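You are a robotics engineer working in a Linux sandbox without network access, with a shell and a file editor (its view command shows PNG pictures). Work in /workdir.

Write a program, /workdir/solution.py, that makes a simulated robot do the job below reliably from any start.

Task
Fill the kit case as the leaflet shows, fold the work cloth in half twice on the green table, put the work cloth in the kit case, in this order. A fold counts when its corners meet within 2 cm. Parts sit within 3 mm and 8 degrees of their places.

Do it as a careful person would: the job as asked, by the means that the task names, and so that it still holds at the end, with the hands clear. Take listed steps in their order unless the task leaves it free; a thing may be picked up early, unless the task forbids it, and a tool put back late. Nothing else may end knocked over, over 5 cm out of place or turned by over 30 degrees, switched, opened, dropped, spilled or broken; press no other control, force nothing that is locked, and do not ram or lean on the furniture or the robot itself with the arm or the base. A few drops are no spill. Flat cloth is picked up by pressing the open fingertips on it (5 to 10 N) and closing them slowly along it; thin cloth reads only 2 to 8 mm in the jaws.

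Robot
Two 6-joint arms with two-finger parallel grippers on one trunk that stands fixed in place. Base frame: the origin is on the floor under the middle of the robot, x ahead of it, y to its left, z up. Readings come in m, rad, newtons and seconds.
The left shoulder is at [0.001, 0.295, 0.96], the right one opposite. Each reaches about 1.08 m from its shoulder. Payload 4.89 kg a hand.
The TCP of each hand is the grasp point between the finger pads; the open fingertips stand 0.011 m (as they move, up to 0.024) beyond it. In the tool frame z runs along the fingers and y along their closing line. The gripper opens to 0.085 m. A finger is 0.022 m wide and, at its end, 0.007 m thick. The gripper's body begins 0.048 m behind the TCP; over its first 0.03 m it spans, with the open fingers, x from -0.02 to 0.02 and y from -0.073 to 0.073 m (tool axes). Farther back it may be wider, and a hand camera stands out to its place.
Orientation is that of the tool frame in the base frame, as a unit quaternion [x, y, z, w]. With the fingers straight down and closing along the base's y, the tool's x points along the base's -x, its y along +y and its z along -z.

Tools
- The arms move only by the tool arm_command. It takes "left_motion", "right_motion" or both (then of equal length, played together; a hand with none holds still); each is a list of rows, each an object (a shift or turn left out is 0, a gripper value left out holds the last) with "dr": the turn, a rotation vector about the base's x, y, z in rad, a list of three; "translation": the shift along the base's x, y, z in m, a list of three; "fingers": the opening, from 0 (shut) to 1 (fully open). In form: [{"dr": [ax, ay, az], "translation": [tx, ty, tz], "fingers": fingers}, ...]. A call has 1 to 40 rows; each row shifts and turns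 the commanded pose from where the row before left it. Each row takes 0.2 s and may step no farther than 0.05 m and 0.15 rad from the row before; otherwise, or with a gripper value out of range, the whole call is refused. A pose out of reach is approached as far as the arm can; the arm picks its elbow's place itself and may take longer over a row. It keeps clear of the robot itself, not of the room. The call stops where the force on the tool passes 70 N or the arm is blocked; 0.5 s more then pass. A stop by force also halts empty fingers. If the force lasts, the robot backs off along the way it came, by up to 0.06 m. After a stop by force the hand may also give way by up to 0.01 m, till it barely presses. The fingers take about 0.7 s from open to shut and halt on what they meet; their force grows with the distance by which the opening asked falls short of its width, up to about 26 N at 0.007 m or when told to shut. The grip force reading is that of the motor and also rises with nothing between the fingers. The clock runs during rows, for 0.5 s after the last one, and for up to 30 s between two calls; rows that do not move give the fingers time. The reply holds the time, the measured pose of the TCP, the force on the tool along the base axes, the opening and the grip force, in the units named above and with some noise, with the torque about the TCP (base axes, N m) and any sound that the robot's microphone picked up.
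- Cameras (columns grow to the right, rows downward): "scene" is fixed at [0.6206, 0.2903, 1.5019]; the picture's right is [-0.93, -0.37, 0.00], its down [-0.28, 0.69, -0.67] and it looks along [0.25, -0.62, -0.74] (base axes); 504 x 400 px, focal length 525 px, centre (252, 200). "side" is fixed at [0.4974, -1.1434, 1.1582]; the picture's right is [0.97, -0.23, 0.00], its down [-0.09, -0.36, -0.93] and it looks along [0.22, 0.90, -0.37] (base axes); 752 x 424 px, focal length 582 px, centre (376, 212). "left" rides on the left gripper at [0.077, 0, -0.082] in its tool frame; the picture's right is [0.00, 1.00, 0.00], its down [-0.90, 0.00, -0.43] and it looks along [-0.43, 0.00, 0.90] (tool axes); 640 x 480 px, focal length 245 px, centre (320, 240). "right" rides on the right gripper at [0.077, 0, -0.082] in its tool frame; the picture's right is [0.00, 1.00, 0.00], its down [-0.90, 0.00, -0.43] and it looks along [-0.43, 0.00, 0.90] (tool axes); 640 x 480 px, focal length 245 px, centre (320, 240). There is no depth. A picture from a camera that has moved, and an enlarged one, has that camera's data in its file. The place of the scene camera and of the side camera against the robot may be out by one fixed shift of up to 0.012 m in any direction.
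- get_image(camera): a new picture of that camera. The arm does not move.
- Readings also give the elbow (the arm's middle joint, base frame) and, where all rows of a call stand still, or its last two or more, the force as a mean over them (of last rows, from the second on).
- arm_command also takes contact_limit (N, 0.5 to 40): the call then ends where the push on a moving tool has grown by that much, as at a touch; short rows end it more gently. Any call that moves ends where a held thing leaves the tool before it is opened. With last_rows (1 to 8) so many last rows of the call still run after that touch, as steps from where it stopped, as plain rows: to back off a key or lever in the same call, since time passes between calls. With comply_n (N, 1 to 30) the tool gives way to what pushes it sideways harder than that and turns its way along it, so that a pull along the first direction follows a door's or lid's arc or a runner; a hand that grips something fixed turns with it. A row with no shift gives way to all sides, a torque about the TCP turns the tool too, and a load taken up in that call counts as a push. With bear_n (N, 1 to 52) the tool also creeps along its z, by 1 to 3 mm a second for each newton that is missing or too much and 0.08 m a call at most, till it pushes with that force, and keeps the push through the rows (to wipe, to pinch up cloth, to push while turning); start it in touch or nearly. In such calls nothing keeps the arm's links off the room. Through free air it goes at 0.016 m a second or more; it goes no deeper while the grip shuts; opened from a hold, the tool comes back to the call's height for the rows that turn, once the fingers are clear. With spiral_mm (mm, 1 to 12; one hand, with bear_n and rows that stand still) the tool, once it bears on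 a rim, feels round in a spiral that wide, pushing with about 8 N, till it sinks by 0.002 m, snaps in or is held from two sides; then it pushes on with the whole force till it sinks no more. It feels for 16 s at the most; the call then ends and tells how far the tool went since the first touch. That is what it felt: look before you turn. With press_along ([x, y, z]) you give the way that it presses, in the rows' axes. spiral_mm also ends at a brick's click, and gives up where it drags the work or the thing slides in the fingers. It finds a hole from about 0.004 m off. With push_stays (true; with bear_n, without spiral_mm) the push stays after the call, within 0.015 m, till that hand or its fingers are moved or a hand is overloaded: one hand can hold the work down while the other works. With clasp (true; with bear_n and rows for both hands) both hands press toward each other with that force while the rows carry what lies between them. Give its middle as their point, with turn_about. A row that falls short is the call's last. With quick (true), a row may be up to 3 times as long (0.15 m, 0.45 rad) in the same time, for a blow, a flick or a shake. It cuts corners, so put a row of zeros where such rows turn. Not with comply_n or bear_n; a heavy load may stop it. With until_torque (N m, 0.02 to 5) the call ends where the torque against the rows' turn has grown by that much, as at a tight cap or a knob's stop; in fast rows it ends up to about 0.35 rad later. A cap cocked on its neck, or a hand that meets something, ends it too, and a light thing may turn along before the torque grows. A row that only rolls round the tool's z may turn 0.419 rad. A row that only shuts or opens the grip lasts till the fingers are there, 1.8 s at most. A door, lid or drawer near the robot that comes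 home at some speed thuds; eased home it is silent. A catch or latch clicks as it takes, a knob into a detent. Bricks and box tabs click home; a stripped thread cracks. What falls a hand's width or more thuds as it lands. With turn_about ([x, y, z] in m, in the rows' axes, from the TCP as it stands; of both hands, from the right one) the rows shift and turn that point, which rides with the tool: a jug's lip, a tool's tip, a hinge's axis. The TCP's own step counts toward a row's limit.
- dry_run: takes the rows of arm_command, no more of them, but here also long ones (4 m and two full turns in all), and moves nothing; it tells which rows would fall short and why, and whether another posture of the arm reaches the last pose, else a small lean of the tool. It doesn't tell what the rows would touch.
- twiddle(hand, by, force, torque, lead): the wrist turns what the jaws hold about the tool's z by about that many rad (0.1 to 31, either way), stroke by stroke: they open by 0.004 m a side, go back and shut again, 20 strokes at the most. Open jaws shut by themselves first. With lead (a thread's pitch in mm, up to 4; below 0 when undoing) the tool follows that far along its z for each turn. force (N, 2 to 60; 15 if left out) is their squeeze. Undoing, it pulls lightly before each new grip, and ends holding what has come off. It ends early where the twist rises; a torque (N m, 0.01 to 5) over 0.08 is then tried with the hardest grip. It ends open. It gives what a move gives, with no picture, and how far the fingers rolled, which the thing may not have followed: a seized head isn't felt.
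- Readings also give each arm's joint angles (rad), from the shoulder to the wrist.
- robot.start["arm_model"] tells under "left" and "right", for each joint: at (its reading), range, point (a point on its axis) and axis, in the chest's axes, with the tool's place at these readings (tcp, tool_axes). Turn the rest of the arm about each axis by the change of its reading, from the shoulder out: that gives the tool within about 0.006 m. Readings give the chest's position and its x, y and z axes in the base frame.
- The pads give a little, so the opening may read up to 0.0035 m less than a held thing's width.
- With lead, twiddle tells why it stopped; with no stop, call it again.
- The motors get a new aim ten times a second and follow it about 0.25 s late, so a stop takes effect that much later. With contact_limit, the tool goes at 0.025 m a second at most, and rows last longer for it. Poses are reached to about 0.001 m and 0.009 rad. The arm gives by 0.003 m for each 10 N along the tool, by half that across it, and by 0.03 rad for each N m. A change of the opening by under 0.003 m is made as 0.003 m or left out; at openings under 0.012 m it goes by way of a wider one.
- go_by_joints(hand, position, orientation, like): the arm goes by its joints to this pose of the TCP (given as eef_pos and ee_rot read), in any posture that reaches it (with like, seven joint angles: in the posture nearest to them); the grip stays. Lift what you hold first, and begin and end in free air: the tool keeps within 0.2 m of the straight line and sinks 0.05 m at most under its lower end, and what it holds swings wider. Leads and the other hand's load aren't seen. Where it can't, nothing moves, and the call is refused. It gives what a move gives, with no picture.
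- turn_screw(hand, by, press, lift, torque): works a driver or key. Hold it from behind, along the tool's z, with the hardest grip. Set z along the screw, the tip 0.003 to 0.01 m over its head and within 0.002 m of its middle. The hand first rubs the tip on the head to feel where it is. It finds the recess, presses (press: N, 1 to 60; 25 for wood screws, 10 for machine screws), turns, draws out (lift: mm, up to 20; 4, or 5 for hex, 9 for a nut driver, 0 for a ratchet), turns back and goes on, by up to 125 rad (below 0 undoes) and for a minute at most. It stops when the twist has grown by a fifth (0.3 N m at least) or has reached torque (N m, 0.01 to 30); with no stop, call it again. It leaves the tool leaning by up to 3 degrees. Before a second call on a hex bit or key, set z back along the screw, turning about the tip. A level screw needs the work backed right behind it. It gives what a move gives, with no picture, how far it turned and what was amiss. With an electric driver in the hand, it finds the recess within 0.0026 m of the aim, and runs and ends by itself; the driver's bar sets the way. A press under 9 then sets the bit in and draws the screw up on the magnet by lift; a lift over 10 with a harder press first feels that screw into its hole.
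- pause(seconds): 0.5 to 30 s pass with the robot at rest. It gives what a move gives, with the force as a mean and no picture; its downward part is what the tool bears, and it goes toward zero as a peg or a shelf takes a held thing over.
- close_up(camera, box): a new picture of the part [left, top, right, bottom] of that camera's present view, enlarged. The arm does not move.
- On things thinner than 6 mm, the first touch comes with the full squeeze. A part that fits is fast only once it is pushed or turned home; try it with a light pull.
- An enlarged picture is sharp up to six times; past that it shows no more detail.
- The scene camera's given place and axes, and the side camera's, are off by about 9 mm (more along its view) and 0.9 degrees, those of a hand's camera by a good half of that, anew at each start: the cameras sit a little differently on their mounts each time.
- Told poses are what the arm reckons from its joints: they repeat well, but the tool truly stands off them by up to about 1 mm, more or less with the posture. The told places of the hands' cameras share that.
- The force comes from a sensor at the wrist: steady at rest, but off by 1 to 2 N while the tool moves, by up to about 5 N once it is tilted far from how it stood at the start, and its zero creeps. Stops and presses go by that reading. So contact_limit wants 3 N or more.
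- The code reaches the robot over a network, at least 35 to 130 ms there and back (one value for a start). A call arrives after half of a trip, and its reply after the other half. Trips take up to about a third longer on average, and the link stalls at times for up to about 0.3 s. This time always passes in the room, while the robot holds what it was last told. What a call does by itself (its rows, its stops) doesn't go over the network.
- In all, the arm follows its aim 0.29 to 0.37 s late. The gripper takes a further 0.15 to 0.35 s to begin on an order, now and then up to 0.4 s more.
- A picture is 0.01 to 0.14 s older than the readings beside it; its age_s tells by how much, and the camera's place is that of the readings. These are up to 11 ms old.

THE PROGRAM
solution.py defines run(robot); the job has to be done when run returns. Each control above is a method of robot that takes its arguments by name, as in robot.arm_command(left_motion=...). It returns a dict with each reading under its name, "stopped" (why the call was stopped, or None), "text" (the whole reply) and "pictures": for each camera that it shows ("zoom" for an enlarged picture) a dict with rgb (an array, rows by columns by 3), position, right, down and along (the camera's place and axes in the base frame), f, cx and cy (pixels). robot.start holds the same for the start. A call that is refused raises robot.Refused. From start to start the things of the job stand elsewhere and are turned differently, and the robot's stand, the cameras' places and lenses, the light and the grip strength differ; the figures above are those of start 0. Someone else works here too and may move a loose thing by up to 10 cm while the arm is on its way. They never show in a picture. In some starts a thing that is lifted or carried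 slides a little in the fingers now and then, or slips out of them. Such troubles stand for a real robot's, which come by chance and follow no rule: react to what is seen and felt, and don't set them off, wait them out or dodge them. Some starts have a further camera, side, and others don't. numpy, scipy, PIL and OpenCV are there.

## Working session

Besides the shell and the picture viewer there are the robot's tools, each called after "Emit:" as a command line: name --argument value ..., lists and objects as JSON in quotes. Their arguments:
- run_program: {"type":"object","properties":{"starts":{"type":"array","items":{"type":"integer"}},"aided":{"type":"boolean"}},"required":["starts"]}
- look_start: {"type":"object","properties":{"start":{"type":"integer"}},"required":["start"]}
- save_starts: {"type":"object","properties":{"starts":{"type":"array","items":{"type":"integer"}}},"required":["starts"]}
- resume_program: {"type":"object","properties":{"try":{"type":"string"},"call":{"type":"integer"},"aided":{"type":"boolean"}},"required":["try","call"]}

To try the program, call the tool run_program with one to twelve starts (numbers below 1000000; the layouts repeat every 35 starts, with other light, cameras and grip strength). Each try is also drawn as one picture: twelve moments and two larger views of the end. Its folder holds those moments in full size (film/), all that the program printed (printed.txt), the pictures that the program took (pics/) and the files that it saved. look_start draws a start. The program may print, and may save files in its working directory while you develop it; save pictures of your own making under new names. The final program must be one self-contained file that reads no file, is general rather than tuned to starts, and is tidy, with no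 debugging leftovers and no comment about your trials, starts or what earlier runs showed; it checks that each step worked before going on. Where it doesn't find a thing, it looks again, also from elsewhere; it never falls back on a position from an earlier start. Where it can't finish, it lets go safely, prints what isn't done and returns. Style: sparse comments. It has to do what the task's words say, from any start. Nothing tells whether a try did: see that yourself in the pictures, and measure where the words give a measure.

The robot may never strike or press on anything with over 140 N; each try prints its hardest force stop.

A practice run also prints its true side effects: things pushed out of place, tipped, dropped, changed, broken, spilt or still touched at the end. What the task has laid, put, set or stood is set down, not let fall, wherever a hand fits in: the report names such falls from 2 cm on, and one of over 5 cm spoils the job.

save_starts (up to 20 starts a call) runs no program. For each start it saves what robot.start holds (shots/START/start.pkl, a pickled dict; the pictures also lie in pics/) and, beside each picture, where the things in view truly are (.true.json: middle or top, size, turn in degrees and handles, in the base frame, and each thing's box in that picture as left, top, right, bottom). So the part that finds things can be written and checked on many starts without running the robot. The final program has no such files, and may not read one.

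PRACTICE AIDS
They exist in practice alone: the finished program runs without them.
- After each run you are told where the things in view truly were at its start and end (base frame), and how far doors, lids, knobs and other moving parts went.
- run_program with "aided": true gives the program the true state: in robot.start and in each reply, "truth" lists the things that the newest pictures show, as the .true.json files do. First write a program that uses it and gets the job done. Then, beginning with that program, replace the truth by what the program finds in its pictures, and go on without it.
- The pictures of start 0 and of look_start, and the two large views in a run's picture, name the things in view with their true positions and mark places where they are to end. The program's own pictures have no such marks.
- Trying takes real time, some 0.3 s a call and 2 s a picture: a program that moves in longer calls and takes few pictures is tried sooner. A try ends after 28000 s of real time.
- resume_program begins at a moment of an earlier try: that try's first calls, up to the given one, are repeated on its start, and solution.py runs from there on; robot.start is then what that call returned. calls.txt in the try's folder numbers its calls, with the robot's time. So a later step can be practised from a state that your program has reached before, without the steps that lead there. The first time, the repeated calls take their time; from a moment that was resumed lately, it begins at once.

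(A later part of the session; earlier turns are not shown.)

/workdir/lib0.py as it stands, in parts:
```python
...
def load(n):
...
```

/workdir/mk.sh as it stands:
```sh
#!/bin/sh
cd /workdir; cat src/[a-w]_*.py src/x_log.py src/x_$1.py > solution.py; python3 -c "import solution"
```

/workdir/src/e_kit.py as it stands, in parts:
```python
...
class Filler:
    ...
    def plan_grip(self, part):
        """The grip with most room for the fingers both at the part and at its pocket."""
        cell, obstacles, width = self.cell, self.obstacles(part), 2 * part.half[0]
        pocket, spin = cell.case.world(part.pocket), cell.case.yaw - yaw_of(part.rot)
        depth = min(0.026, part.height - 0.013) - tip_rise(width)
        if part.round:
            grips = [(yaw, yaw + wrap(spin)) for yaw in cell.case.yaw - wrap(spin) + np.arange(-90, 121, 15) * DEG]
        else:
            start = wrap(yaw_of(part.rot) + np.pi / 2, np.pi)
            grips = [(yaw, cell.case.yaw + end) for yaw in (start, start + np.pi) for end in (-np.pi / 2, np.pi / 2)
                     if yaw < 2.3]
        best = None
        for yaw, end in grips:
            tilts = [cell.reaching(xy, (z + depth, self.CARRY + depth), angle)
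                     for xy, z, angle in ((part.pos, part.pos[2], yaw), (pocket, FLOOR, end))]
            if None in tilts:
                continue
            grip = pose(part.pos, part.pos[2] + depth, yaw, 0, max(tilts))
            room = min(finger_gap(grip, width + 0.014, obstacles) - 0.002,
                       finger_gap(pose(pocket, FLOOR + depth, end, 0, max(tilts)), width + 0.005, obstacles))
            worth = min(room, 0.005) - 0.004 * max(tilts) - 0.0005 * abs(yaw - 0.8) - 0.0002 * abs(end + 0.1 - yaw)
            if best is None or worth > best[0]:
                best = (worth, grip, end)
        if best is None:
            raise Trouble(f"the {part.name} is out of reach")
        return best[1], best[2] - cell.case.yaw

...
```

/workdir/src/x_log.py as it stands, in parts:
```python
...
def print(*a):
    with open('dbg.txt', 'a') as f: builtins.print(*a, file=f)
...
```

Emit:
run_program --starts '[100,101,102,103,104,105,106,107,108,109]'

```text
start 100: the program ran to its end; ended at 455 s after 299 calls; force stops 0; side effects: none; picture: runs/058_start100/film.png
truly, at the start (base frame, m): kit case middle [0.777, -0.261, 0.755], turned -92.0 degrees; amber bead tube middle [0.833, -0.086, 0.772], turned -90.0 degrees; rose kit spool middle [0.769, -0.086, 0.766], turned -90.0 degrees; mint kit spool middle [0.834, -0.02, 0.766], turned -90.0 degrees; blue bead tube middle [0.77, -0.02, 0.772], turned -90.0 degrees; clasp tin middle [0.697, -0.085, 0.759], turned -90.0 degrees; needle case middle [0.891, -0.086, 0.77], turned -90.0 degrees; glue stick middle [0.892, -0.02, 0.775], turned -90.0 degrees; wax block middle [0.698, -0.018, 0.76], turned 0.0 degrees; work cloth middle [0.813, -0.521, 0.741], its own corners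 [[0.694, -0.371, 0.741], [0.664, -0.63, 0.741], [0.925, -0.664, 0.741], [0.955, -0.405, 0.741]], 100% lying open; green table top [0.9, -0.095, 0.74], turned -90.0 degrees; kit case top [0.841, -0.263, 0.746], turned -92.0 degrees; teal t-shirt middle [0.757, 0.267, 0.762], its own corners (two of the hem, then the upper outer ends) [[0.706, 0.26, 0.745], [0.725, 0.269, 0.742], [0.795, 0.21, 0.741], [0.673, 0.345, 0.741]], the middle of its top edge [0.805, 0.311, 0.742], 23% lying open; goods tray middle [0.788, -0.053, 0.746], turned -90.0 degrees
truly, at the end (base frame, m): kit case middle [0.776, -0.259, 0.755], turned -91.0 degrees; amber bead tube middle [0.716, -0.185, 0.774], turned -91.0 degrees; rose kit spool middle [0.714, -0.231, 0.768], turned -91.0 degrees; mint kit spool middle [0.713, -0.283, 0.768], turned -91.0 degrees; blue bead tube middle [0.711, -0.329, 0.774], turned -92.0 degrees; clasp tin middle [0.655, -0.188, 0.761], turned -92.0 degrees; needle case middle [0.653, -0.238, 0.772], turned -92.0 degrees; glue stick middle [0.653, -0.274, 0.777], turned -92.0 degrees; wax block middle [0.652, -0.322, 0.762], turned -91.0 degrees; work cloth middle [0.84, -0.258, 0.751], its own corners [[0.776, -0.316, 0.747], [0.773, -0.316, 0.752], [0.776, -0.32, 0.751], [0.78, -0.316, 0.749]], 27% lying open; green table top [0.9, -0.095, 0.74], turned -90.0 degrees; kit case top [0.84, -0.26, 0.746], turned -91.0 degrees; kit leaflet middle [1.069, -0.231, 0.873], turned -91.0 degrees; goods tray middle [0.788, -0.053, 0.746], turned -90.0 degrees; teal t-shirt middle [0.757, 0.267, 0.762], its own corners (two of the hem, then the upper outer ends) [[0.706, 0.26, 0.745], [0.725, 0.269, 0.742], [0.795, 0.21, 0.741], [0.673, 0.345, 0.741]], the middle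 of its top edge [0.805, 0.311, 0.742], 23% lying open
The kit case is filled, and the folded cloth lies in it.

start 101: the program ran to its end; ended at 420 s after 292 calls; force stops 0; side effects: none; picture: runs/058_start101/film.png
truly, at the start (base frame, m): kit case middle [0.788, -0.238, 0.755], turned -90.0 degrees; amber bead tube middle [0.818, -0.082, 0.772], turned -93.0 degrees; rose kit spool middle [0.754, -0.079, 0.766], turned -93.0 degrees; mint kit spool middle [0.821, -0.017, 0.766], turned -93.0 degrees; blue bead tube middle [0.757, -0.013, 0.772], turned -93.0 degrees; clasp tin middle [0.682, -0.074, 0.759], turned -93.0 degrees; needle case middle [0.876, -0.085, 0.77], turned -93.0 degrees; glue stick middle [0.879, -0.02, 0.775], turned -93.0 degrees; wax block middle [0.685, -0.007, 0.76], turned -3.0 degrees; work cloth middle [0.792, -0.529, 0.741], its own corners [[0.634, -0.424, 0.741], [0.684, -0.679, 0.741], [0.942, -0.632, 0.741], [0.892, -0.377, 0.741]], 100% lying open; green table top [0.9, -0.095, 0.74], turned -90.0 degrees; kit case top [0.852, -0.238, 0.746], turned -90.0 degrees; goods tray middle [0.773, -0.047, 0.746], turned -93.0 degrees; teal t-shirt middle [0.757, 0.267, 0.762], its own corners (two of the hem, then the upper outer ends) [[0.706, 0.26, 0.745], [0.725, 0.268, 0.742], [0.795, 0.209, 0.741], [0.673, 0.345, 0.741]], the middle of its top edge [0.805, 0.311, 0.742], 23% lying open; calculator middle [0.45, -0.83, 0.81], turned 174.0 degrees
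truly, at the end (base frame, m): kit case middle [0.788, -0.236, 0.755], turned -91.0 degrees; amber bead tube middle [0.727, -0.163, 0.774], turned -91.0 degrees; rose kit spool middle [0.726, -0.209, 0.768], turned -91.0 degrees; mint kit spool middle [0.725, -0.261, 0.768], turned -91.0 degrees; blue bead tube middle [0.725, -0.307, 0.774], turned -90.0 degrees; clasp tin middle [0.666, -0.166, 0.761], turned -91.0 degrees; needle case middle [0.665, -0.217, 0.772], turned -90.0 degrees; glue stick middle [0.665, -0.252, 0.777], turned -90.0 degrees; wax block middle [0.664, -0.301, 0.762], turned -90.0 degrees; work cloth middle [0.851, -0.232, 0.752], its own corners [[0.788, -0.294, 0.747], [0.789, -0.287, 0.752], [0.787, -0.294, 0.751], [0.791, -0.294, 0.749]], 27% lying open; green table top [0.9, -0.095, 0.74], turned -90.0 degrees; kit case top [0.852, -0.236, 0.746], turned -91.0 degrees; kit leaflet middle [1.103, -0.163, 0.873], turned -87.0 degrees; goods tray middle [0.773, -0.047, 0.746], turned -93.0 degrees; teal t-shirt middle [0.757, 0.267, 0.762], its own corners (two of the hem, then the upper outer ends) [[0.706, 0.26, 0.745], [0.725, 0.268, 0.742], [0.795, 0.209, 0.741], [0.673, 0.345, 0.741]], the middle of its top edge [0.805, 0.311, 0.742], 23% lying open
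The kit case is filled, and the folded cloth lies in it.

start 102: the program ran to its end; ended at 431 s after 283 calls; force stops 0; side effects: none; picture: runs/058_start102/film.png
truly, at the start (base frame, m): kit case middle [0.785, -0.151, 0.755], turned -93.0 degrees; amber bead tube middle [0.799, 0.02, 0.772], turned -90.0 degrees; rose kit spool middle [0.735, 0.02, 0.766], turned -90.0 degrees; mint kit spool middle [0.799, 0.086, 0.766], turned -90.0 degrees; blue bead tube middle [0.735, 0.086, 0.772], turned -90.0 degrees; clasp tin middle [0.663, 0.022, 0.759], turned -90.0 degrees; needle case middle [0.857, 0.02, 0.77], turned -90.0 degrees; glue stick middle [0.857, 0.086, 0.775], turned -90.0 degrees; wax block middle [0.663, 0.089, 0.76], turned 0.0 degrees; work cloth middle [0.793, -0.432, 0.741], its own corners [[0.634, -0.325, 0.741], [0.683, -0.581, 0.741], [0.942, -0.535, 0.741], [0.893, -0.28, 0.741]], 100% lying open; green table top [0.9, 0.005, 0.74], turned -90.0 degrees; kit case top [0.848, -0.155, 0.746], turned -93.0 degrees; goods tray middle [0.753, 0.053, 0.746], turned -90.0 degrees; teal t-shirt middle [0.757, 0.367, 0.762], its own corners (two of the hem, then the upper outer ends) [[0.706, 0.36, 0.745], [0.725, 0.369, 0.742], [0.795, 0.31, 0.741], [0.673, 0.445, 0.741]], the middle of its top edge [0.805, 0.411, 0.742], 23% lying open; calculator middle [0.45, -0.73, 0.81], turned 174.0 degrees
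truly, at the end (base frame, m): kit case middle [0.786, -0.147, 0.755], turned -94.0 degrees; amber bead tube middle [0.73, -0.07, 0.774], turned -94.0 degrees; rose kit spool middle [0.726, -0.116, 0.768], turned -94.0 degrees; mint kit spool middle [0.723, -0.169, 0.768], turned -93.0 degrees; blue bead tube middle [0.72, -0.214, 0.774], turned -94.0 degrees; clasp tin middle [0.669, -0.07, 0.761], turned -94.0 degrees; needle case middle [0.665, -0.12, 0.772], turned -94.0 degrees; glue stick middle [0.663, -0.156, 0.777], turned -105.0 degrees; wax block middle [0.659, -0.206, 0.762], turned -94.0 degrees; work cloth middle [0.848, -0.151, 0.751], its own corners [[0.777, -0.205, 0.747], [0.783, -0.204, 0.752], [0.781, -0.209, 0.751], [0.782, -0.206, 0.749]], 27% lying open; green table top [0.9, 0.005, 0.74], turned -90.0 degrees; kit case top [0.85, -0.151, 0.746], turned -94.0 degrees; kit leaflet middle [1.108, -0.166, 0.873], turned -89.0 degrees; goods tray middle [0.753, 0.053, 0.746], turned -90.0 degrees; teal t-shirt middle [0.757, 0.367, 0.762], its own corners (two of the hem, then the upper outer ends) [[0.706, 0.36, 0.745], [0.725, 0.369, 0.742], [0.795, 0.31, 0.741], [0.673, 0.445, 0.741]], the middle of its top edge [0.805, 0.411, 0.742], 23% lying open
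The kit case is filled, and the folded cloth lies in it.

start 103: the program ran to its end; ended at 552 s after 320 calls; force stops 0; side effects: none; picture: runs/058_start103/film.png
truly, at the start (base frame, m): kit case middle [0.81, -0.209, 0.755], turned -99.0 degrees; amber bead tube middle [0.851, -0.033, 0.772], turned -90.0 degrees; rose kit spool middle [0.787, -0.033, 0.766], turned -90.0 degrees; mint kit spool middle [0.851, 0.033, 0.766], turned -90.0 degrees; blue bead tube middle [0.787, 0.033, 0.772], turned -90.0 degrees; clasp tin middle [0.715, -0.032, 0.759], turned -90.0 degrees; needle case middle [0.909, -0.033, 0.77], turned -90.0 degrees; glue stick middle [0.909, 0.033, 0.775], turned -90.0 degrees; wax block middle [0.715, 0.035, 0.76], turned 0.0 degrees; work cloth middle [0.777, -0.484, 0.741], its own corners [[0.654, -0.338, 0.741], [0.632, -0.597, 0.741], [0.893, -0.623, 0.741], [0.915, -0.364, 0.741]], 100% lying open; green table top [0.95, -0.045, 0.74], turned -90.0 degrees; kit case top [0.873, -0.219, 0.746], turned -99.0 degrees
truly, at the end (base frame, m): kit case middle [0.812, -0.2, 0.755], turned -99.0 degrees; amber bead tube middle [0.763, -0.118, 0.774], turned -100.0 degrees; rose kit spool middle [0.755, -0.164, 0.768], turned -99.0 degrees; mint kit spool middle [0.747, -0.215, 0.768], turned -99.0 degrees; blue bead tube middle [0.739, -0.261, 0.774], turned -100.0 degrees; clasp tin middle [0.702, -0.112, 0.761], turned -99.0 degrees; needle case middle [0.693, -0.162, 0.772], turned -99.0 degrees; glue stick middle [0.688, -0.197, 0.777], turned -98.0 degrees; wax block middle [0.68, -0.246, 0.762], turned 81.0 degrees; work cloth middle [0.876, -0.21, 0.751], its own corners [[0.8, -0.259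, 0.747], [0.803, -0.257, 0.752], [0.803, -0.26, 0.751], [0.807, -0.261, 0.749]], 26% lying open; green table top [0.95, -0.045, 0.74], turned -90.0 degrees; kit case top [0.875, -0.21, 0.746], turned -99.0 degrees; kit leaflet middle [1.124, -0.067, 0.873], turned -90.0 degrees; goods tray middle [0.805, 0.0, 0.746], turned -90.0 degrees
The kit case is filled, and the folded cloth lies in it.

start 104: the program ran to its end; ended at 482 s after 298 calls; force stops 0; side effects: none; picture: runs/058_start104/film.png
truly, at the start (base frame, m): kit case middle [0.808, -0.263, 0.755], turned -94.0 degrees; amber bead tube middle [0.867, -0.084, 0.772], turned -90.0 degrees; rose kit spool middle [0.803, -0.083, 0.766], turned -90.0 degrees; mint kit spool middle [0.868, -0.018, 0.766], turned -90.0 degrees; blue bead tube middle [0.804, -0.017, 0.772], turned -90.0 degrees; clasp tin middle [0.731, -0.082, 0.759], turned -90.0 degrees; needle case middle [0.925, -0.084, 0.77], turned -90.0 degrees; glue stick middle [0.926, -0.018, 0.775], turned -90.0 degrees; wax block middle [0.732, -0.015, 0.76], turned 0.0 degrees; work cloth middle [0.78, -0.554, 0.741], its own corners [[0.647, -0.418, 0.741], [0.643, -0.678, 0.741], [0.906, -0.685, 0.741], [0.91, -0.425, 0.741]], 100% lying open; green table top [0.95, -0.095, 0.74], turned -90.0 degrees; kit case top [0.872, -0.268, 0.746], turned -94.0 degrees; teal t-shirt middle [0.807, 0.267, 0.762], its own corners (two of the hem, then the upper outer ends) [[0.756, 0.26, 0.745], [0.775, 0.269, 0.742], [0.845, 0.21, 0.741], [0.723, 0.345, 0.741]], the middle of its top edge [0.855, 0.311, 0.742], 23% lying open; goods tray middle [0.822, -0.05, 0.746], turned -90.0 degrees
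truly, at the end (base frame, m): kit case middle [0.815, -0.262, 0.755], turned -94.0 degrees; amber bead tube middle [0.759, -0.185, 0.774], turned -94.0 degrees; rose kit spool middle [0.756, -0.231, 0.768], turned -95.0 degrees; mint kit spool middle [0.752, -0.282, 0.768], turned -94.0 degrees; blue bead tube middle [0.748, -0.328, 0.774], turned -94.0 degrees; clasp tin middle [0.698, -0.185, 0.761], turned -95.0 degrees; needle case middle [0.694, -0.234, 0.772], turned -94.0 degrees; glue stick middle [0.692, -0.27, 0.777], turned -95.0 degrees; wax block middle [0.688, -0.318, 0.762], turned -94.0 degrees; work cloth middle [0.879, -0.267, 0.751], its own corners [[0.811, -0.325, 0.747], [0.809, -0.321, 0.751], [0.811, -0.324, 0.751], [0.819, -0.326, 0.749]], 27% lying open; green table top [0.95, -0.095, 0.74], turned -90.0 degrees; kit case top [0.879, -0.266, 0.746], turned -94.0 degrees; kit leaflet middle [1.095, -0.187, 0.873], turned -89.0 degrees; goods tray middle [0.822, -0.05, 0.746], turned -90.0 degrees
The kit case is filled, and the folded cloth lies in it.

start 105: the program ran to its end; ended at 459 s after 297 calls; force stops 0; side effects: none; picture: runs/058_start105/film.png
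truly, at the start (base frame, m): kit case middle [0.79, -0.303, 0.755], turned -85.0 degrees; amber bead tube middle [0.814, -0.135, 0.772], turned -90.0 degrees; rose kit spool middle [0.75, -0.135, 0.766], turned -90.0 degrees; mint kit spool middle [0.815, -0.069, 0.766], turned -90.0 degrees; blue bead tube middle [0.751, -0.069, 0.772], turned -90.0 degrees; clasp tin middle [0.678, -0.133, 0.759], turned -90.0 degrees; needle case middle [0.872, -0.135, 0.77], turned -90.0 degrees; glue stick middle [0.873, -0.069, 0.775], turned -90.0 degrees; wax block middle [0.679, -0.066, 0.76], turned 0.0 degrees; work cloth middle [0.831, -0.6, 0.741], its own corners [[0.685, -0.477, 0.741], [0.706, -0.736, 0.741], [0.968, -0.719, 0.741], [0.947, -0.46, 0.741]], 100% lying open; green table top [0.9, -0.145, 0.74], turned -90.0 degrees; kit case top [0.854, -0.297, 0.746], turned -85.0 degrees; calculator middle [0.45, -0.88, 0.81], turned 174.0 degrees; goods tray middle [0.769, -0.102, 0.746], turned -90.0 degrees; teal t-shirt middle [0.757, 0.217, 0.762], its own corners (two of the hem, then the upper outer ends) [[0.706, 0.21, 0.745], [0.725, 0.219, 0.742], [0.795, 0.16, 0.741], [0.673, 0.295, 0.741]], the middle of its top edge [0.805, 0.261, 0.742], 23% lying open; order card middle [0.27, -0.87, 0.8], turned 176.0 degrees
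truly, at the end (base frame, m): kit case middle [0.788, -0.301, 0.755], turned -84.0 degrees; amber bead tube middle [0.719, -0.235, 0.774], turned -85.0 degrees; rose kit spool middle [0.724, -0.281, 0.768], turned -84.0 degrees; mint kit spool middle [0.729, -0.332, 0.768], turned -84.0 degrees; blue bead tube middle [0.734, -0.379, 0.774], turned -85.0 degrees; clasp tin middle [0.659, -0.246, 0.761], turned -84.0 degrees; needle case middle [0.664, -0.295, 0.772], turned -84.0 degrees; glue stick middle [0.668, -0.331, 0.777], turned -85.0 degrees; wax block middle [0.673, -0.38, 0.762], turned -84.0 degrees; work cloth middle [0.852, -0.295, 0.751], its own corners [[0.794, -0.363, 0.747], [0.793, -0.361, 0.752], [0.795, -0.361, 0.751], [0.803, -0.363, 0.749]], 26% lying open; green table top [0.9, -0.145, 0.74], turned -90.0 degrees; kit case top [0.852, -0.295, 0.746], turned -84.0 degrees; kit leaflet middle [1.09, -0.18, 0.873], turned -91.0 degrees; goods tray middle [0.769, -0.102, 0.746], turned -90.0 degrees; teal t-shirt middle [0.757, 0.217, 0.762], its own corners (two of the hem, then the upper outer ends) [[0.706, 0.21, 0.745], [0.725, 0.219, 0.742], [0.795, 0.16, 0.741], [0.673, 0.295, 0.741]], the middle of its top edge [0.805, 0.261, 0.742], 23% lying open
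The kit case is filled, and the folded cloth lies in it.

start 106: the program ran to its end; ended at 465 s after 294 calls; force stops 0; side effects: none; picture: runs/058_start106/film.png
truly, at the start (base frame, m): kit case middle [0.78, -0.268, 0.755], turned -96.0 degrees; amber bead tube middle [0.797, -0.079, 0.772], turned -85.0 degrees; rose kit spool middle [0.733, -0.084, 0.766], turned -85.0 degrees; mint kit spool middle [0.791, -0.013, 0.766], turned -85.0 degrees; blue bead tube middle [0.728, -0.018, 0.772], turned -85.0 degrees; clasp tin middle [0.661, -0.089, 0.759], turned -85.0 degrees; needle case middle [0.855, -0.074, 0.77], turned -85.0 degrees; glue stick middle [0.849, -0.008, 0.775], turned -85.0 degrees; wax block middle [0.656, -0.022, 0.76], turned 5.0 degrees; work cloth middle [0.752, -0.542, 0.741], its own corners [[0.64, -0.387, 0.741], [0.598, -0.644, 0.741], [0.857, -0.69, 0.741], [0.898, -0.433, 0.741]], 100% lying open; green table top [0.9, -0.095, 0.74], turned -90.0 degrees; kit case top [0.844, -0.275, 0.746], turned -96.0 degrees; goods tray middle [0.748, -0.05, 0.746], turned -85.0 degrees; teal t-shirt middle [0.757, 0.267, 0.762], its own corners (two of the hem, then the upper outer ends) [[0.706, 0.26, 0.745], [0.725, 0.269, 0.742], [0.795, 0.21, 0.741], [0.673, 0.345, 0.741]], the middle of its top edge [0.805, 0.311, 0.742], 23% lying open
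truly, at the end (base frame, m): kit case middle [0.786, -0.264, 0.755], turned -97.0 degrees; amber bead tube middle [0.734, -0.184, 0.774], turned -98.0 degrees; rose kit spool middle [0.728, -0.23, 0.768], turned -98.0 degrees; mint kit spool middle [0.722, -0.282, 0.768], turned -98.0 degrees; blue bead tube middle [0.715, -0.327, 0.774], turned -97.0 degrees; clasp tin middle [0.673, -0.181, 0.761], turned -98.0 degrees; needle case middle [0.667, -0.23, 0.772], turned -86.0 degrees; glue stick middle [0.662, -0.266, 0.777], turned -98.0 degrees; wax block middle [0.656, -0.315, 0.762], turned 83.0 degrees; work cloth middle [0.847, -0.274, 0.751], its own corners [[0.775, -0.326, 0.747], [0.777, -0.324, 0.752], [0.779, -0.33, 0.751], [0.782, -0.327, 0.748]], 27% lying open; green table top [0.9, -0.095, 0.74], turned -90.0 degrees; kit case top [0.849, -0.272, 0.746], turned -97.0 degrees; kit leaflet middle [1.122, -0.22, 0.873], turned -90.0 degrees; goods tray middle [0.748, -0.05, 0.746], turned -85.0 degrees; teal t-shirt middle [0.757, 0.267, 0.762], its own corners (two of the hem, then the upper outer ends) [[0.706, 0.26, 0.745], [0.725, 0.269, 0.742], [0.795, 0.21, 0.741], [0.673, 0.345, 0.741]], the middle of its top edge [0.805, 0.311, 0.742], 23% lying open
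The kit case is filled, and the folded cloth lies in it.

start 107: the program ran to its end; ended at 467 s after 288 calls; force stops 0; side effects: none; picture: runs/058_start107/film.png
truly, at the start (base frame, m): kit case middle [0.787, -0.156, 0.755], turned -85.0 degrees; amber bead tube middle [0.833, 0.022, 0.772], turned -89.0 degrees; rose kit spool middle [0.769, 0.02, 0.766], turned -89.0 degrees; mint kit spool middle [0.831, 0.088, 0.766], turned -89.0 degrees; blue bead tube middle [0.767, 0.086, 0.772], turned -89.0 degrees; clasp tin middle [0.697, 0.019, 0.759], turned -89.0 degrees; needle case middle [0.891, 0.023, 0.77], turned -89.0 degrees; glue stick middle [0.889, 0.089, 0.775], turned -89.0 degrees; wax block middle [0.695, 0.086, 0.76], turned 1.0 degrees; work cloth middle [0.732, -0.448, 0.741], its own corners [[0.61, -0.301, 0.741], [0.586, -0.56, 0.741], [0.847, -0.588, 0.741], [0.872, -0.329, 0.741]], 100% lying open; green table top [0.9, 0.005, 0.74], turned -90.0 degrees; kit case top [0.851, -0.15, 0.746], turned -85.0 degrees; goods tray middle [0.786, 0.053, 0.746], turned -89.0 degrees; calculator middle [0.45, -0.73, 0.81], turned 174.0 degrees; teal t-shirt middle [0.757, 0.367, 0.762], its own corners (two of the hem, then the upper outer ends) [[0.706, 0.36, 0.745], [0.725, 0.369, 0.742], [0.795, 0.31, 0.741], [0.673, 0.445, 0.741]], the middle of its top edge [0.805, 0.411, 0.742], 23% lying open
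truly, at the end (base frame, m): kit case middle [0.791, -0.151, 0.755], turned -86.0 degrees; amber bead tube middle [0.724, -0.084, 0.774], turned -89.0 degrees; rose kit spool middle [0.728, -0.13, 0.768], turned -86.0 degrees; mint kit spool middle [0.731, -0.181, 0.768], turned -84.0 degrees; blue bead tube middle [0.735, -0.228, 0.774], turned -85.0 degrees; clasp tin middle [0.664, -0.093, 0.761], turned -85.0 degrees; needle case middle [0.666, -0.143, 0.772], turned -85.0 degrees; glue stick middle [0.67, -0.179, 0.777], turned -85.0 degrees; wax block middle [0.674, -0.227, 0.762], turned -86.0 degrees; work cloth middle [0.854, -0.144, 0.751], its own corners [[0.795, -0.211, 0.747], [0.797, -0.203, 0.752], [0.796, -0.212, 0.75], [0.799, -0.21, 0.749]], 27% lying open; green table top [0.9, 0.005, 0.74], turned -90.0 degrees; kit case top [0.855, -0.146, 0.746], turned -86.0 degrees; kit leaflet middle [1.077, -0.095, 0.873], turned -93.0 degrees; goods tray middle [0.786, 0.053, 0.746], turned -89.0 degrees; teal t-shirt middle [0.757, 0.367, 0.762], its own corners (two of the hem, then the upper outer ends) [[0.706, 0.36, 0.745], [0.725, 0.369, 0.742], [0.795, 0.31, 0.741], [0.673, 0.445, 0.741]], the middle of its top edge [0.805, 0.411, 0.742], 23% lying open
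The kit case is filled, and the folded cloth lies in it.

start 108: the program ran to its end; ended at 436 s after 302 calls; force stops 0; side effects: none; picture: runs/058_start108/film.png
truly, at the start (base frame, m): kit case middle [0.789, -0.151, 0.755], turned -95.0 degrees; amber bead tube middle [0.804, 0.02, 0.772], turned -90.0 degrees; rose kit spool middle [0.74, 0.02, 0.766], turned -90.0 degrees; mint kit spool middle [0.804, 0.086, 0.766], turned -90.0 degrees; blue bead tube middle [0.74, 0.086, 0.772], turned -90.0 degrees; clasp tin middle [0.668, 0.021, 0.759], turned -90.0 degrees; needle case middle [0.862, 0.019, 0.77], turned -90.0 degrees; glue stick middle [0.862, 0.085, 0.775], turned -90.0 degrees; wax block middle [0.668, 0.088, 0.76], turned 0.0 degrees; work cloth middle [0.749, -0.416, 0.741], its own corners [[0.607, -0.288, 0.741], [0.619, -0.548, 0.741], [0.882, -0.539, 0.741], [0.87, -0.28, 0.741]], 100% lying open; green table top [0.9, 0.005, 0.74], turned -90.0 degrees; kit case top [0.853, -0.157, 0.746], turned -95.0 degrees; calculator middle [0.45, -0.73, 0.81], turned 174.0 degrees; goods tray middle [0.758, 0.053, 0.746], turned -90.0 degrees; teal t-shirt middle [0.757, 0.367, 0.762], its own corners (two of the hem, then the upper outer ends) [[0.706, 0.36, 0.745], [0.725, 0.369, 0.742], [0.795, 0.31, 0.741], [0.673, 0.445, 0.741]], the middle of its top edge [0.805, 0.411, 0.742], 23% lying open; order card middle [0.27, -0.72, 0.8], turned 176.0 degrees
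truly, at the end (base frame, m): kit case middle [0.788, -0.148, 0.755], turned -95.0 degrees; amber bead tube middle [0.732, -0.07, 0.774], turned -95.0 degrees; rose kit spool middle [0.729, -0.116, 0.768], turned -95.0 degrees; mint kit spool middle [0.725, -0.169, 0.768], turned -95.0 degrees; blue bead tube middle [0.72, -0.214, 0.774], turned -95.0 degrees; clasp tin middle [0.672, -0.07, 0.761], turned -95.0 degrees; needle case middle [0.667, -0.119, 0.772], turned -95.0 degrees; glue stick middle [0.664, -0.155, 0.777], turned -95.0 degrees; wax block middle [0.66, -0.204, 0.762], turned -95.0 degrees; work cloth middle [0.853, -0.154, 0.751], its own corners [[0.783, -0.21, 0.747], [0.784, -0.206, 0.752], [0.785, -0.208, 0.751], [0.79, -0.211, 0.749]], 26% lying open; green table top [0.9, 0.005, 0.74], turned -90.0 degrees; kit case top [0.852, -0.154, 0.746], turned -95.0 degrees; kit leaflet middle [1.1, 0.019, 0.873], turned -95.0 degrees; goods tray middle [0.758, 0.053, 0.746], turned -90.0 degrees; teal t-shirt middle [0.757, 0.367, 0.762], its own corners (two of the hem, then the upper outer ends) [[0.706, 0.36, 0.745], [0.725, 0.369, 0.742], [0.795, 0.31, 0.741], [0.673, 0.445, 0.741]], the middle of its top edge [0.805, 0.411, 0.742], 23% lying open
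The kit case is filled, and the folded cloth lies in it.

start 109: the program ran to its end; ended at 420 s after 290 calls; force stops 0; side effects: none; picture: runs/058_start109/film.png
truly, at the start (base frame, m): kit case middle [0.748, -0.144, 0.755], turned -92.0 degrees; amber bead tube middle [0.801, 0.017, 0.772], turned -90.0 degrees; rose kit spool middle [0.737, 0.017, 0.766], turned -90.0 degrees; mint kit spool middle [0.801, 0.083, 0.766], turned -90.0 degrees; blue bead tube middle [0.737, 0.083, 0.772], turned -90.0 degrees; clasp tin middle [0.665, 0.018, 0.759], turned -90.0 degrees; needle case middle [0.859, 0.017, 0.77], turned -90.0 degrees; glue stick middle [0.859, 0.083, 0.775], turned -90.0 degrees; wax block middle [0.665, 0.085, 0.76], turned 0.0 degrees; work cloth middle [0.775, -0.455, 0.741], its own corners [[0.651, -0.31, 0.741], [0.63, -0.57, 0.741], [0.892, -0.594, 0.741], [0.912, -0.334, 0.741]], 100% lying open; green table top [0.9, 0.005, 0.74], turned -90.0 degrees; kit case top [0.812, -0.146, 0.746], turned -92.0 degrees; goods tray middle [0.755, 0.05, 0.746], turned -90.0 degrees; teal t-shirt middle [0.758, 0.367, 0.762], its own corners (two of the hem, then the upper outer ends) [[0.706, 0.36, 0.745], [0.725, 0.368, 0.742], [0.795, 0.309, 0.741], [0.673, 0.445, 0.741]], the middle of its top edge [0.805, 0.411, 0.742], 23% lying open
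truly, at the end (base frame, m): kit case middle [0.748, -0.141, 0.755], turned -92.0 degrees; amber bead tube middle [0.688, -0.067, 0.774], turned -92.0 degrees; rose kit spool middle [0.687, -0.114, 0.768], turned -90.0 degrees; mint kit spool middle [0.685, -0.165, 0.768], turned -91.0 degrees; blue bead tube middle [0.684, -0.211, 0.774], turned -92.0 degrees; clasp tin middle [0.627, -0.07, 0.761], turned -90.0 degrees; needle case middle [0.625, -0.12, 0.772], turned -92.0 degrees; glue stick middle [0.624, -0.156, 0.777], turned -91.0 degrees; wax block middle [0.623, -0.206, 0.762], turned -92.0 degrees; work cloth middle [0.807, -0.151, 0.751], its own corners [[0.742, -0.212, 0.747], [0.747, -0.209, 0.752], [0.747, -0.212, 0.751], [0.749, -0.215, 0.748]], 26% lying open; green table top [0.9, 0.005, 0.74], turned -90.0 degrees; kit case top [0.812, -0.143, 0.746], turned -92.0 degrees; kit leaflet middle [1.064, -0.139, 0.873], turned -94.0 degrees; goods tray middle [0.755, 0.05, 0.746], turned -90.0 degrees; teal t-shirt middle [0.758, 0.367, 0.762], its own corners (two of the hem, then the upper outer ends) [[0.706, 0.36, 0.745], [0.725, 0.368, 0.742], [0.795, 0.309, 0.741], [0.673, 0.445, 0.741]], the middle of its top edge [0.805, 0.411, 0.742], 23% lying open
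The kit case is filled, and the folded cloth lies in it.
```

```bash
cd /workdir; ls runs/058_start103; cat runs/058_start103/printed.txt; head -c 600 runs/058_start103/calls.txt; echo; grep -l "line_up False" runs/0*/dbg.txt; grep -l "spot 0.13" runs/0*/dbg.txt; ls -d runs/*/ | wc -l; python3 - <<'E'
import pickle,glob
s=pickle.load(open(sorted(glob.glob('shots/*/start.pkl'))[0],'rb'))
for j in s['arm_model']['right']['joints'] if 'joints' in s['arm_model']['right'] else s['arm_model']['right']: print(j)
E
```

```text
calls.txt
film
film.png
pics
printed.txt
solution.py
The kit case is filled, and the folded cloth lies in it.
1 2.0 s arm_command
2 3.1 s arm_command
3 4.3 s arm_command
4 4.4 s get_image
5 5.7 s arm_command
6 5.8 s get_image
7 9.4 s arm_command
8 10.7 s arm_command
9 10.8 s close_up
10 13.9 s arm_command
11 15.2 s arm_command
12 15.3 s close_up
13 21.4 s arm_command
14 22.6 s arm_command
15 22.7 s close_up
16 24.4 s arm_command
17 25.6 s arm_command
18 25.7 s close_up
19 29.0 s arm_command
20 30.3 s arm_command
21 30.4 s close_up
22 34.2 s arm_command
23 35.4 s arm_command
24 35.6 s close_up
25 38.9 s arm_command
26 40.1 s arm_command
27 40.2 s close_up
28 41.4 s arm_command
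29 43.5 s arm_command
30 
runs/032_start14/dbg.txt
runs/032_start5/dbg.txt
runs/053_start30/dbg.txt
runs/054_start56/dbg.txt
runs/054_start57/dbg.txt
160
at
range
point
axis
slides
tcp
tool_axes
```

View /workdir/runs/058_start103/film.png

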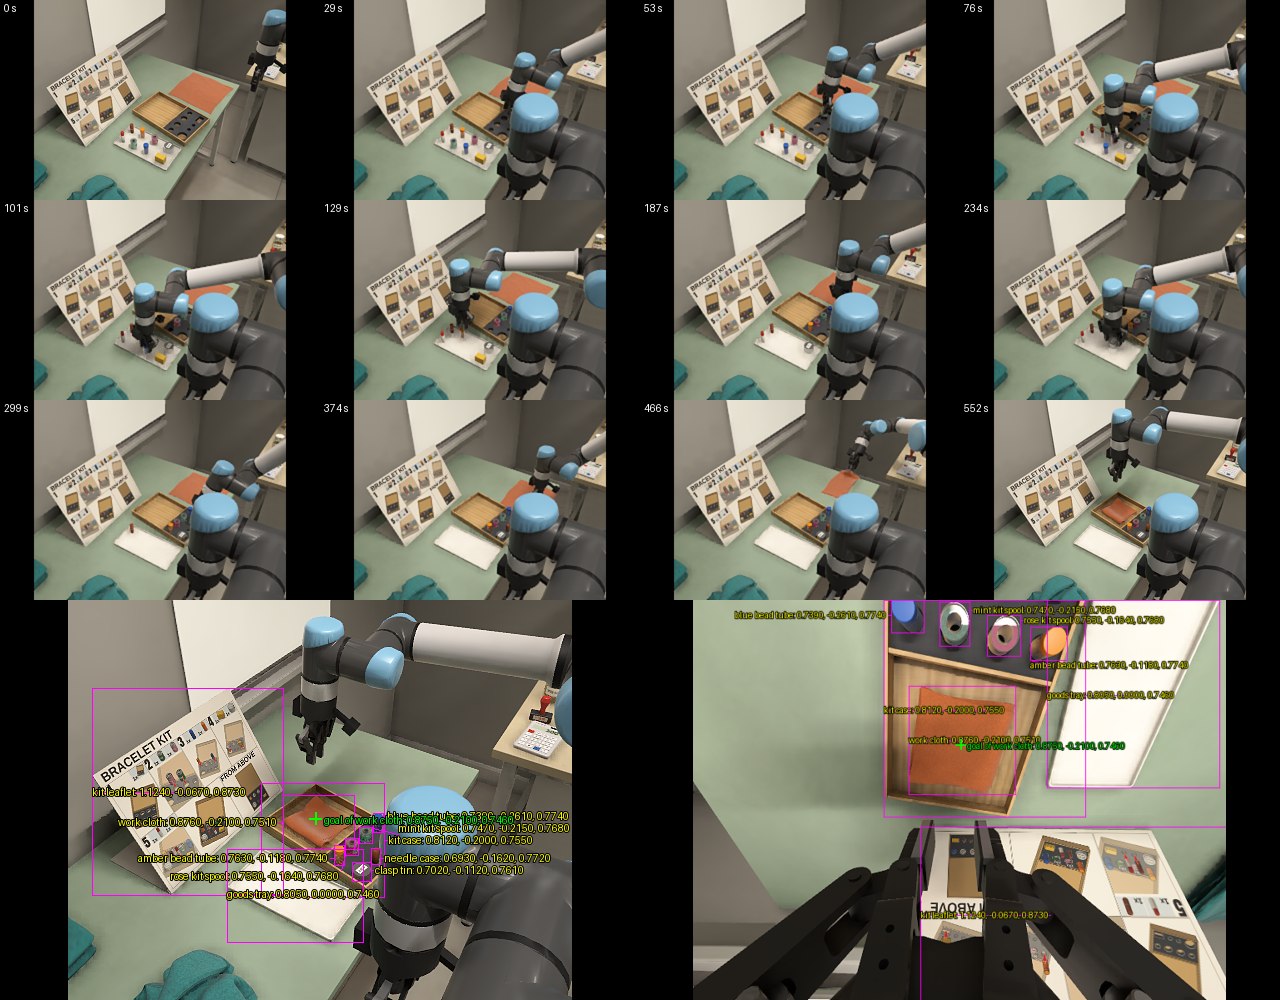

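```bash
cd /workdir; for d in 032_start14 032_start5 053_start30 054_start56 054_start57; do echo == $d; grep -n -B4 -A3 "spot 0.13" runs/$d/dbg.txt | cut -c1-170 | head -14; done; grep -il "slip\|left the tool\|leaves" runs/*/dbg.txt; python3 - <<'E'
import pickle,glob
s=pickle.load(open(sorted(glob.glob('shots/*/start.pkl'))[0],'rb'))
print(s['arm_model']['right']['range'])
E
ls runs/058_start103/pics | wc -l; ls runs/058_start100/pics | wc -l
```

```text
== 032_start14
37-   seat pre [-0.3 -0.6] [ 0.4 -0.2  0.1] [-0.3  0.1  1.5]
38-  place True
39-wax block [98]
40-   spot 0.03 False [-4.5 -0.4  0. ] tilt 0
41:   spot 0.13 True [ 0.6 -0.4  0. ] tilt 0
42-   spot 0.03 True [-5.4 -1.   0. ] tilt 0
43-   confirm True [-4.8 -1.2  0. ] tilt 0 share 0.58
44-  pick True w 24.0 [-0.4 -0.  42.1] [3. 0. 0.] 85
== 032_start5
37-   seat pre [-0.4  0.6] [-1.5 -5.  -0.1] [ 3.1 -0.4  4.6]
38-  place True
39-wax block [95]
40-   spot 0.03 False [5.1 0.8 0. ] tilt 0
41:   spot 0.13 True [4.9 1.  0. ] tilt 0
42-   spot 0.03 True [-0.5  0.7  0. ] tilt 0
43-   confirm True [-0.6  0.8  0. ] tilt 0 share 0.83
44-  pick True w 24.1 [ 0.5  0.  42.4] [-1.  0.  0.] -95
== 053_start30
50-   confirm False [-88.7  27.6   0. ] tilt 0 share 0.11
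51-  pick False w 37.5
52-wax block [124]
53-   spot 0.03 False [-88.7  27.6   0. ] tilt 0
54:   spot 0.13 True [-0.8 -1.   0. ] tilt 0
55-   spot 0.03 True [-0.6 -0.5  0. ] tilt 0
56-   confirm True [-0.1 -0.3  0. ] tilt 0 share 0.94
57-  pick True w 24.0 [-0.   0.  41.7] [-1.  0.  0.] -90
== 054_start56
12-   sits True [0.7 0.1 0. ] 0.63 [ 0.2 -0.3  0. ] tilt 0
13-  place True
14-rose spool [48]
15-   spot 0.03 False [-31.2 -44.8   0. ] tilt 0
16:   spot 0.13 True [-0.5 -0.9  0. ] tilt 0
17-   spot 0.03 True [ 0.  -0.4  0. ] tilt 0
18-   confirm True [ 0.1 -0.7  0. ] tilt 0 share 0.77
19-  pick True w 28.7 [ 0.2 -0.  49.2] [-0.  0.  0.] 0
== 054_start57
59-   spot 0.03 True [ 1.1 -0.9  0. ] tilt 0
60-   confirm True [ 1. -1.  0.] tilt 0 share 0.82
61-  pick True w 42.1 [ 0.3 -0.  37.7] [84.  0.  0.] 90
62-   [145] stop: stopped in row 5 (right hand): the held thing left the tool; the commanded pose is now the measured one [ 0.1 -0.5 -0.5] 
63:   spot 0.13 True [ 0.4 -1.   0. ] tilt 0
64-  place False
65-clasp tin [150]
66-   spot 0.03 True [ 0.9 -1.2  0. ] tilt 0
runs/046_start14/dbg.txt
runs/047_start3/dbg.txt
runs/054_start57/dbg.txt
[[-2.96706, 2.96706], [-1.65806, 1.95477], [0.0, 0.0], [0.03491, 2.86234], [-1.15192, 4.76475], [-2.96706, 2.96706], [-3.05433, 3.05433]]
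162
144
```

```bash
cd /workdir; for d in 046_start14 047_start3; do echo == $d; grep -n -i -B3 -A3 "slip\|left the tool\|leaves" runs/$d/dbg.txt | cut -c1-200 | head -14; done; grep -l "glue stick \[" runs/*/dbg.txt | wc -l; grep -h "held" runs/05[3-5]*/dbg.txt | awk '{print}' | grep -v "tilt 0" | cut -c1-100 | head -20; sed -n '/glue stick/,/needle/p' runs/055_start67/dbg.txt
```

```text
== 046_start14
13-   [58] stop: touch [-0.4  0.2  1.7] 
14-TR before [[-90, 129, -50], [-88, -131, -45], [131, 131, 1], [137, -129, 1]] 30.4 30.4
15-NOTE att [([90.83, -0.28, -30.33], 7.1), ([90.81, -0.0, 0.16], 0.3)]
16:   [61] stop: stopped in row 10 (right hand): the held thing left the tool; the commanded pose is now the measured one [0.1 0.  0.7] 
17-   pinch [61] None [(4.5, 2.7, 7.6), (3.2, 0.7, 0.9)]
18-NOTE mids [20.1, 24.3] seen [-1.5, 1.5] hands [0.1, 1.2]
19-TR pinched [[-89, 127, -40], [-91, -133, -31], [107, 132, 1], [122, -128, 1]] 4.5 3.2
== 047_start3
34-RES (35, 0.02, 7, 7, 0.102) L near/far [ 5.9 -8. ] R [ 12.8 -10.1] w [1.6, 1.9] len [251.1 257.1] hands [-0.4  0.6] [-0.1  0.3] False
35-   [118] stop: touch [0.4 0.2 0.1] 
36-   [119] stop: touch [-0.3  0.2  2.8] 
37:   [121] stop: stopped in row 7 (left hand): the held thing left the tool; the commanded pose is now the measured one [ 0.2 -0.3  1.3] 
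38-RES (35, 0.02, 7, 7, 0.102) L near/far [  7.  -16.9] R [ 9.9 -7.9] w [1.9, 1.9] len [249.2 252.1] hands [-0.1  0.4] [1.  0.5] True
39-   [129] stop: touch [ 0.  -0.2 -0.1] 
40-   [130] stop: touch [-0.2  0.   1.1] 
40
   held 0.54 [-1.5 -0.9  0.2] tilt 1 w 28.7
   held 0.44 [-1.1 -0.5 -1.6] tilt 1 w 28.7
   held 0.39 [-0.5  1.3  1.8] tilt 1 w 24.0
   held 0.29 [-2.5 -2.4 -0.1] tilt 1 w 16.0
   [179] stop: stopped in row 4 (right hand): it sank and bears again, or is held from two sides; th
   held 0.39 [-0.1 -1.7  0.5] tilt 1 w 21.9
   held 0.21 [-0.4 -0.2  4.8] tilt 2 w 24.0
   held 0.38 [-0.7 -0.7 -0.6] tilt 1 w 28.8
   held 0.51 [-1.1 -1.9 -0.4] tilt 1 w 22.0
   [178] stop: stopped in row 4 (right hand): it sank and bears again, or is held from two sides; th
   held 0.42 [ 0.2 -0.1 -0.5] tilt 1 w 28.7
   [66] stop: stopped in row 4 (right hand): it sank and bears again, or is held from two sides; the
   [178] stop: stopped in row 4 (right hand): it sank and bears again, or is held from two sides; th
   [47] stop: stopped in row 4 (right hand): it sank and bears again, or is held from two sides; the
   [189] stop: stopped in row 4 (right hand): it sank and bears again, or is held from two sides; th
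   [134] stop: stopped in row 4 (right hand): it sank and bears again, or is held from two sides; th
   [191] stop: stopped in row 4 (right hand): it sank and bears again, or is held from two sides; th
   held 0.33 [0.  0.3 0. ] tilt 1 w 16.0
   [132] stop: stopped in row 4 (right hand): it sank and bears again, or is held from two sides; th
   [178] stop: stopped in row 4 (right hand): it sank and bears again, or is held from two sides; th
glue stick [160]
   spot 0.03 True [-2.  -2.1  0. ] tilt 0
   confirm True [-2.4 -2.6  0. ] tilt 0 share 0.72
  pick True w 16.0 [ 6.   0.  48.7] [45.  0. 12.] 45
   case True [0.1 0.2] -0.37
   held 0.25 [-2.6 -2.1 -0.3] tilt 0 w 15.5
   [178] stop: touch [0.8 0.2 0.5] 
   [180] stop: stopped in row 4 (right hand): it sank and bears again, or is held from two sides; the commanded pose is now the measured one [0.8 0.  0.6] ['the right tool went since the first touch: [-0.0023, -0.0013, -0.0159]']
   seat True [-1.9 -1.2 -0. ] [0.8 0.  0.6] calls 6
   case True [-0.3 -0.5] -0.28
   sits True [-1.2 -0.9  0. ] 0.5 [-0.7 -1.7  0. ] tilt 0
  place True
needle case [184]
```

```bash
cd /workdir; python3 - <<'E'
import glob,re
for s in (102,106,103):
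    L=[l.split() for l in open(f'runs/058_start{s}/calls.txt')]
    print(s,len(L),''.join({'arm_command':'a','get_image':'G','close_up':'C'}.get(l[3],'?') for l in L))
E
cat mont.py m2.py
```

```text
102 283 aaaGaGaaCaaCaaCaaCaaCaaCaaCaaaCaaaCaaCaaaaaaaaaCaaCaaaCaaaCaaCaaaaaaaCaaCaaaCaaaCaaCaaaaaaaCaaCaaaCaaaCaaCaaaaaaaCaaCaaaCaaaCaaCaaaaaaaCaaCaaaCaaaCaaCaaaaaaaCaaCaaaCaaaCaaCaaaaaaaCaaCaaaCaaaCaaCaaaaaaaCaaCaaCaaCaaGaaaaaCaaGaaaaaaaaaaaaaaCaaGaaaaaCaaGaaaaaaaCaaGaaaaaaCaaGaaaaaCaaaaaC
106 294 aaaGaGaaCaaCaaCaaCaaCaaCaaCaaaCaaaCaaCaaaaaaaaaCaaCaaaCaaaCaaCaaaaaaaCaaCaaaCaaaCaaCaaaaaaaCaaCaaaCaaaCaaCaaaaaaaCaaCaaaCaaaCaaCaaaaaaaCaaCaaaCaaaCaaCaaaaaaaCaaCaaaCaaaCaaCaaaaaaaaaCaaCaaaCaaaCaaCaaaaaaaCaaCaaCaaCaaGaaaaaCaaGaaaaaaaaaaaaaaCaaGaaaaaCaaGaaaaaCaaGaaaaaaaCaaGaaaaaaCaaGaaaaaCaaaaaC
103 320 aaaGaGaaCaaCaaCaaCaaCaaCaaCaaaCaaaCaaCaaaaaaaCaaCaaaCaaaCaaCaaaaaaaCaaCaaaCaaaCaaCaaaaaaaCaaCCCCaaaCaaaCaaCaaaaaaaaaCaaCaaaCaaaCaaCaaaaaaaCaaCaaaCaaaaaCaaCaaCCCCaaaCaaaCaaCaaaaaaaaaCaaCCaaaCaaaCaaCaaaaaaaaaCaaCaaaCaaaCaaCaaaaaaaCaaCaaCaaCaaGaaaaaCaaGaaaaaaaaaaaaaaaCaaGaaaaaCaaGaaaaaCaaGaaaaaaaCaaGaaaaaaCaaGaaaaaCaaaaaC
import sys,glob
from PIL import Image,ImageDraw
def mont(files,out,cols=4,w=480):
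    ims=[Image.open(f).convert('RGB') for f in files]
    h=int(w*0.75); rows=(len(ims)+cols-1)//cols
    W=Image.new('RGB',(cols*w,rows*h))
    for i,(f,im) in enumerate(zip(files,ims)):
        s=min(w/im.width,h/im.height); im=im.resize((int(im.width*s),int(im.height*s)),Image.LANCZOS)
        ImageDraw.Draw(im).text((3,3),f.split('/')[-1][:-4],fill='yellow',font_size=16)
        W.paste(im,((i%cols)*w,(i//cols)*h))
    W.save(out)
if __name__=='__main__':
    d=glob.glob(f'runs/{sys.argv[1]}*')[0]
    fs=[f for f in sorted(glob.glob(d+'/pics/*.png')) if '/000_' not in f]
    a=sys.argv[2] if len(sys.argv)>2 else ':'
    fs=eval(f'fs[{a}]') if ':' in a else [fs[int(i)] for i in a.split(',')]
    mont(fs,'v/m.png',int(sys.argv[3]) if len(sys.argv)>3 else 4,int(sys.argv[4]) if len(sys.argv)>4 else 400)
    print(len(fs))
from mont import *
import os
r=sys.argv[1]; ns=sys.argv[2].split(','); idx=[int(i) for i in sys.argv[3].split(',')]
fs=[]
for n in ns:
    f=[f for f in sorted(glob.glob(f'runs/{r}_start{n}/pics/*.png')) if '/000_' not in f]
    fs+=[f[min(i,len(f)-1)] for i in idx]
mont(fs,'v/m.png',int(sys.argv[5]) if len(sys.argv)>5 else len(idx),int(sys.argv[4]) if len(sys.argv)>4 else 320)
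```

```bash
cd /workdir; sed -i 's/abs(end + 0.1 - yaw)/abs(end + 0.5 - yaw)/' src/e_kit.py; ./mk.sh full
```

```text
(no output)
```

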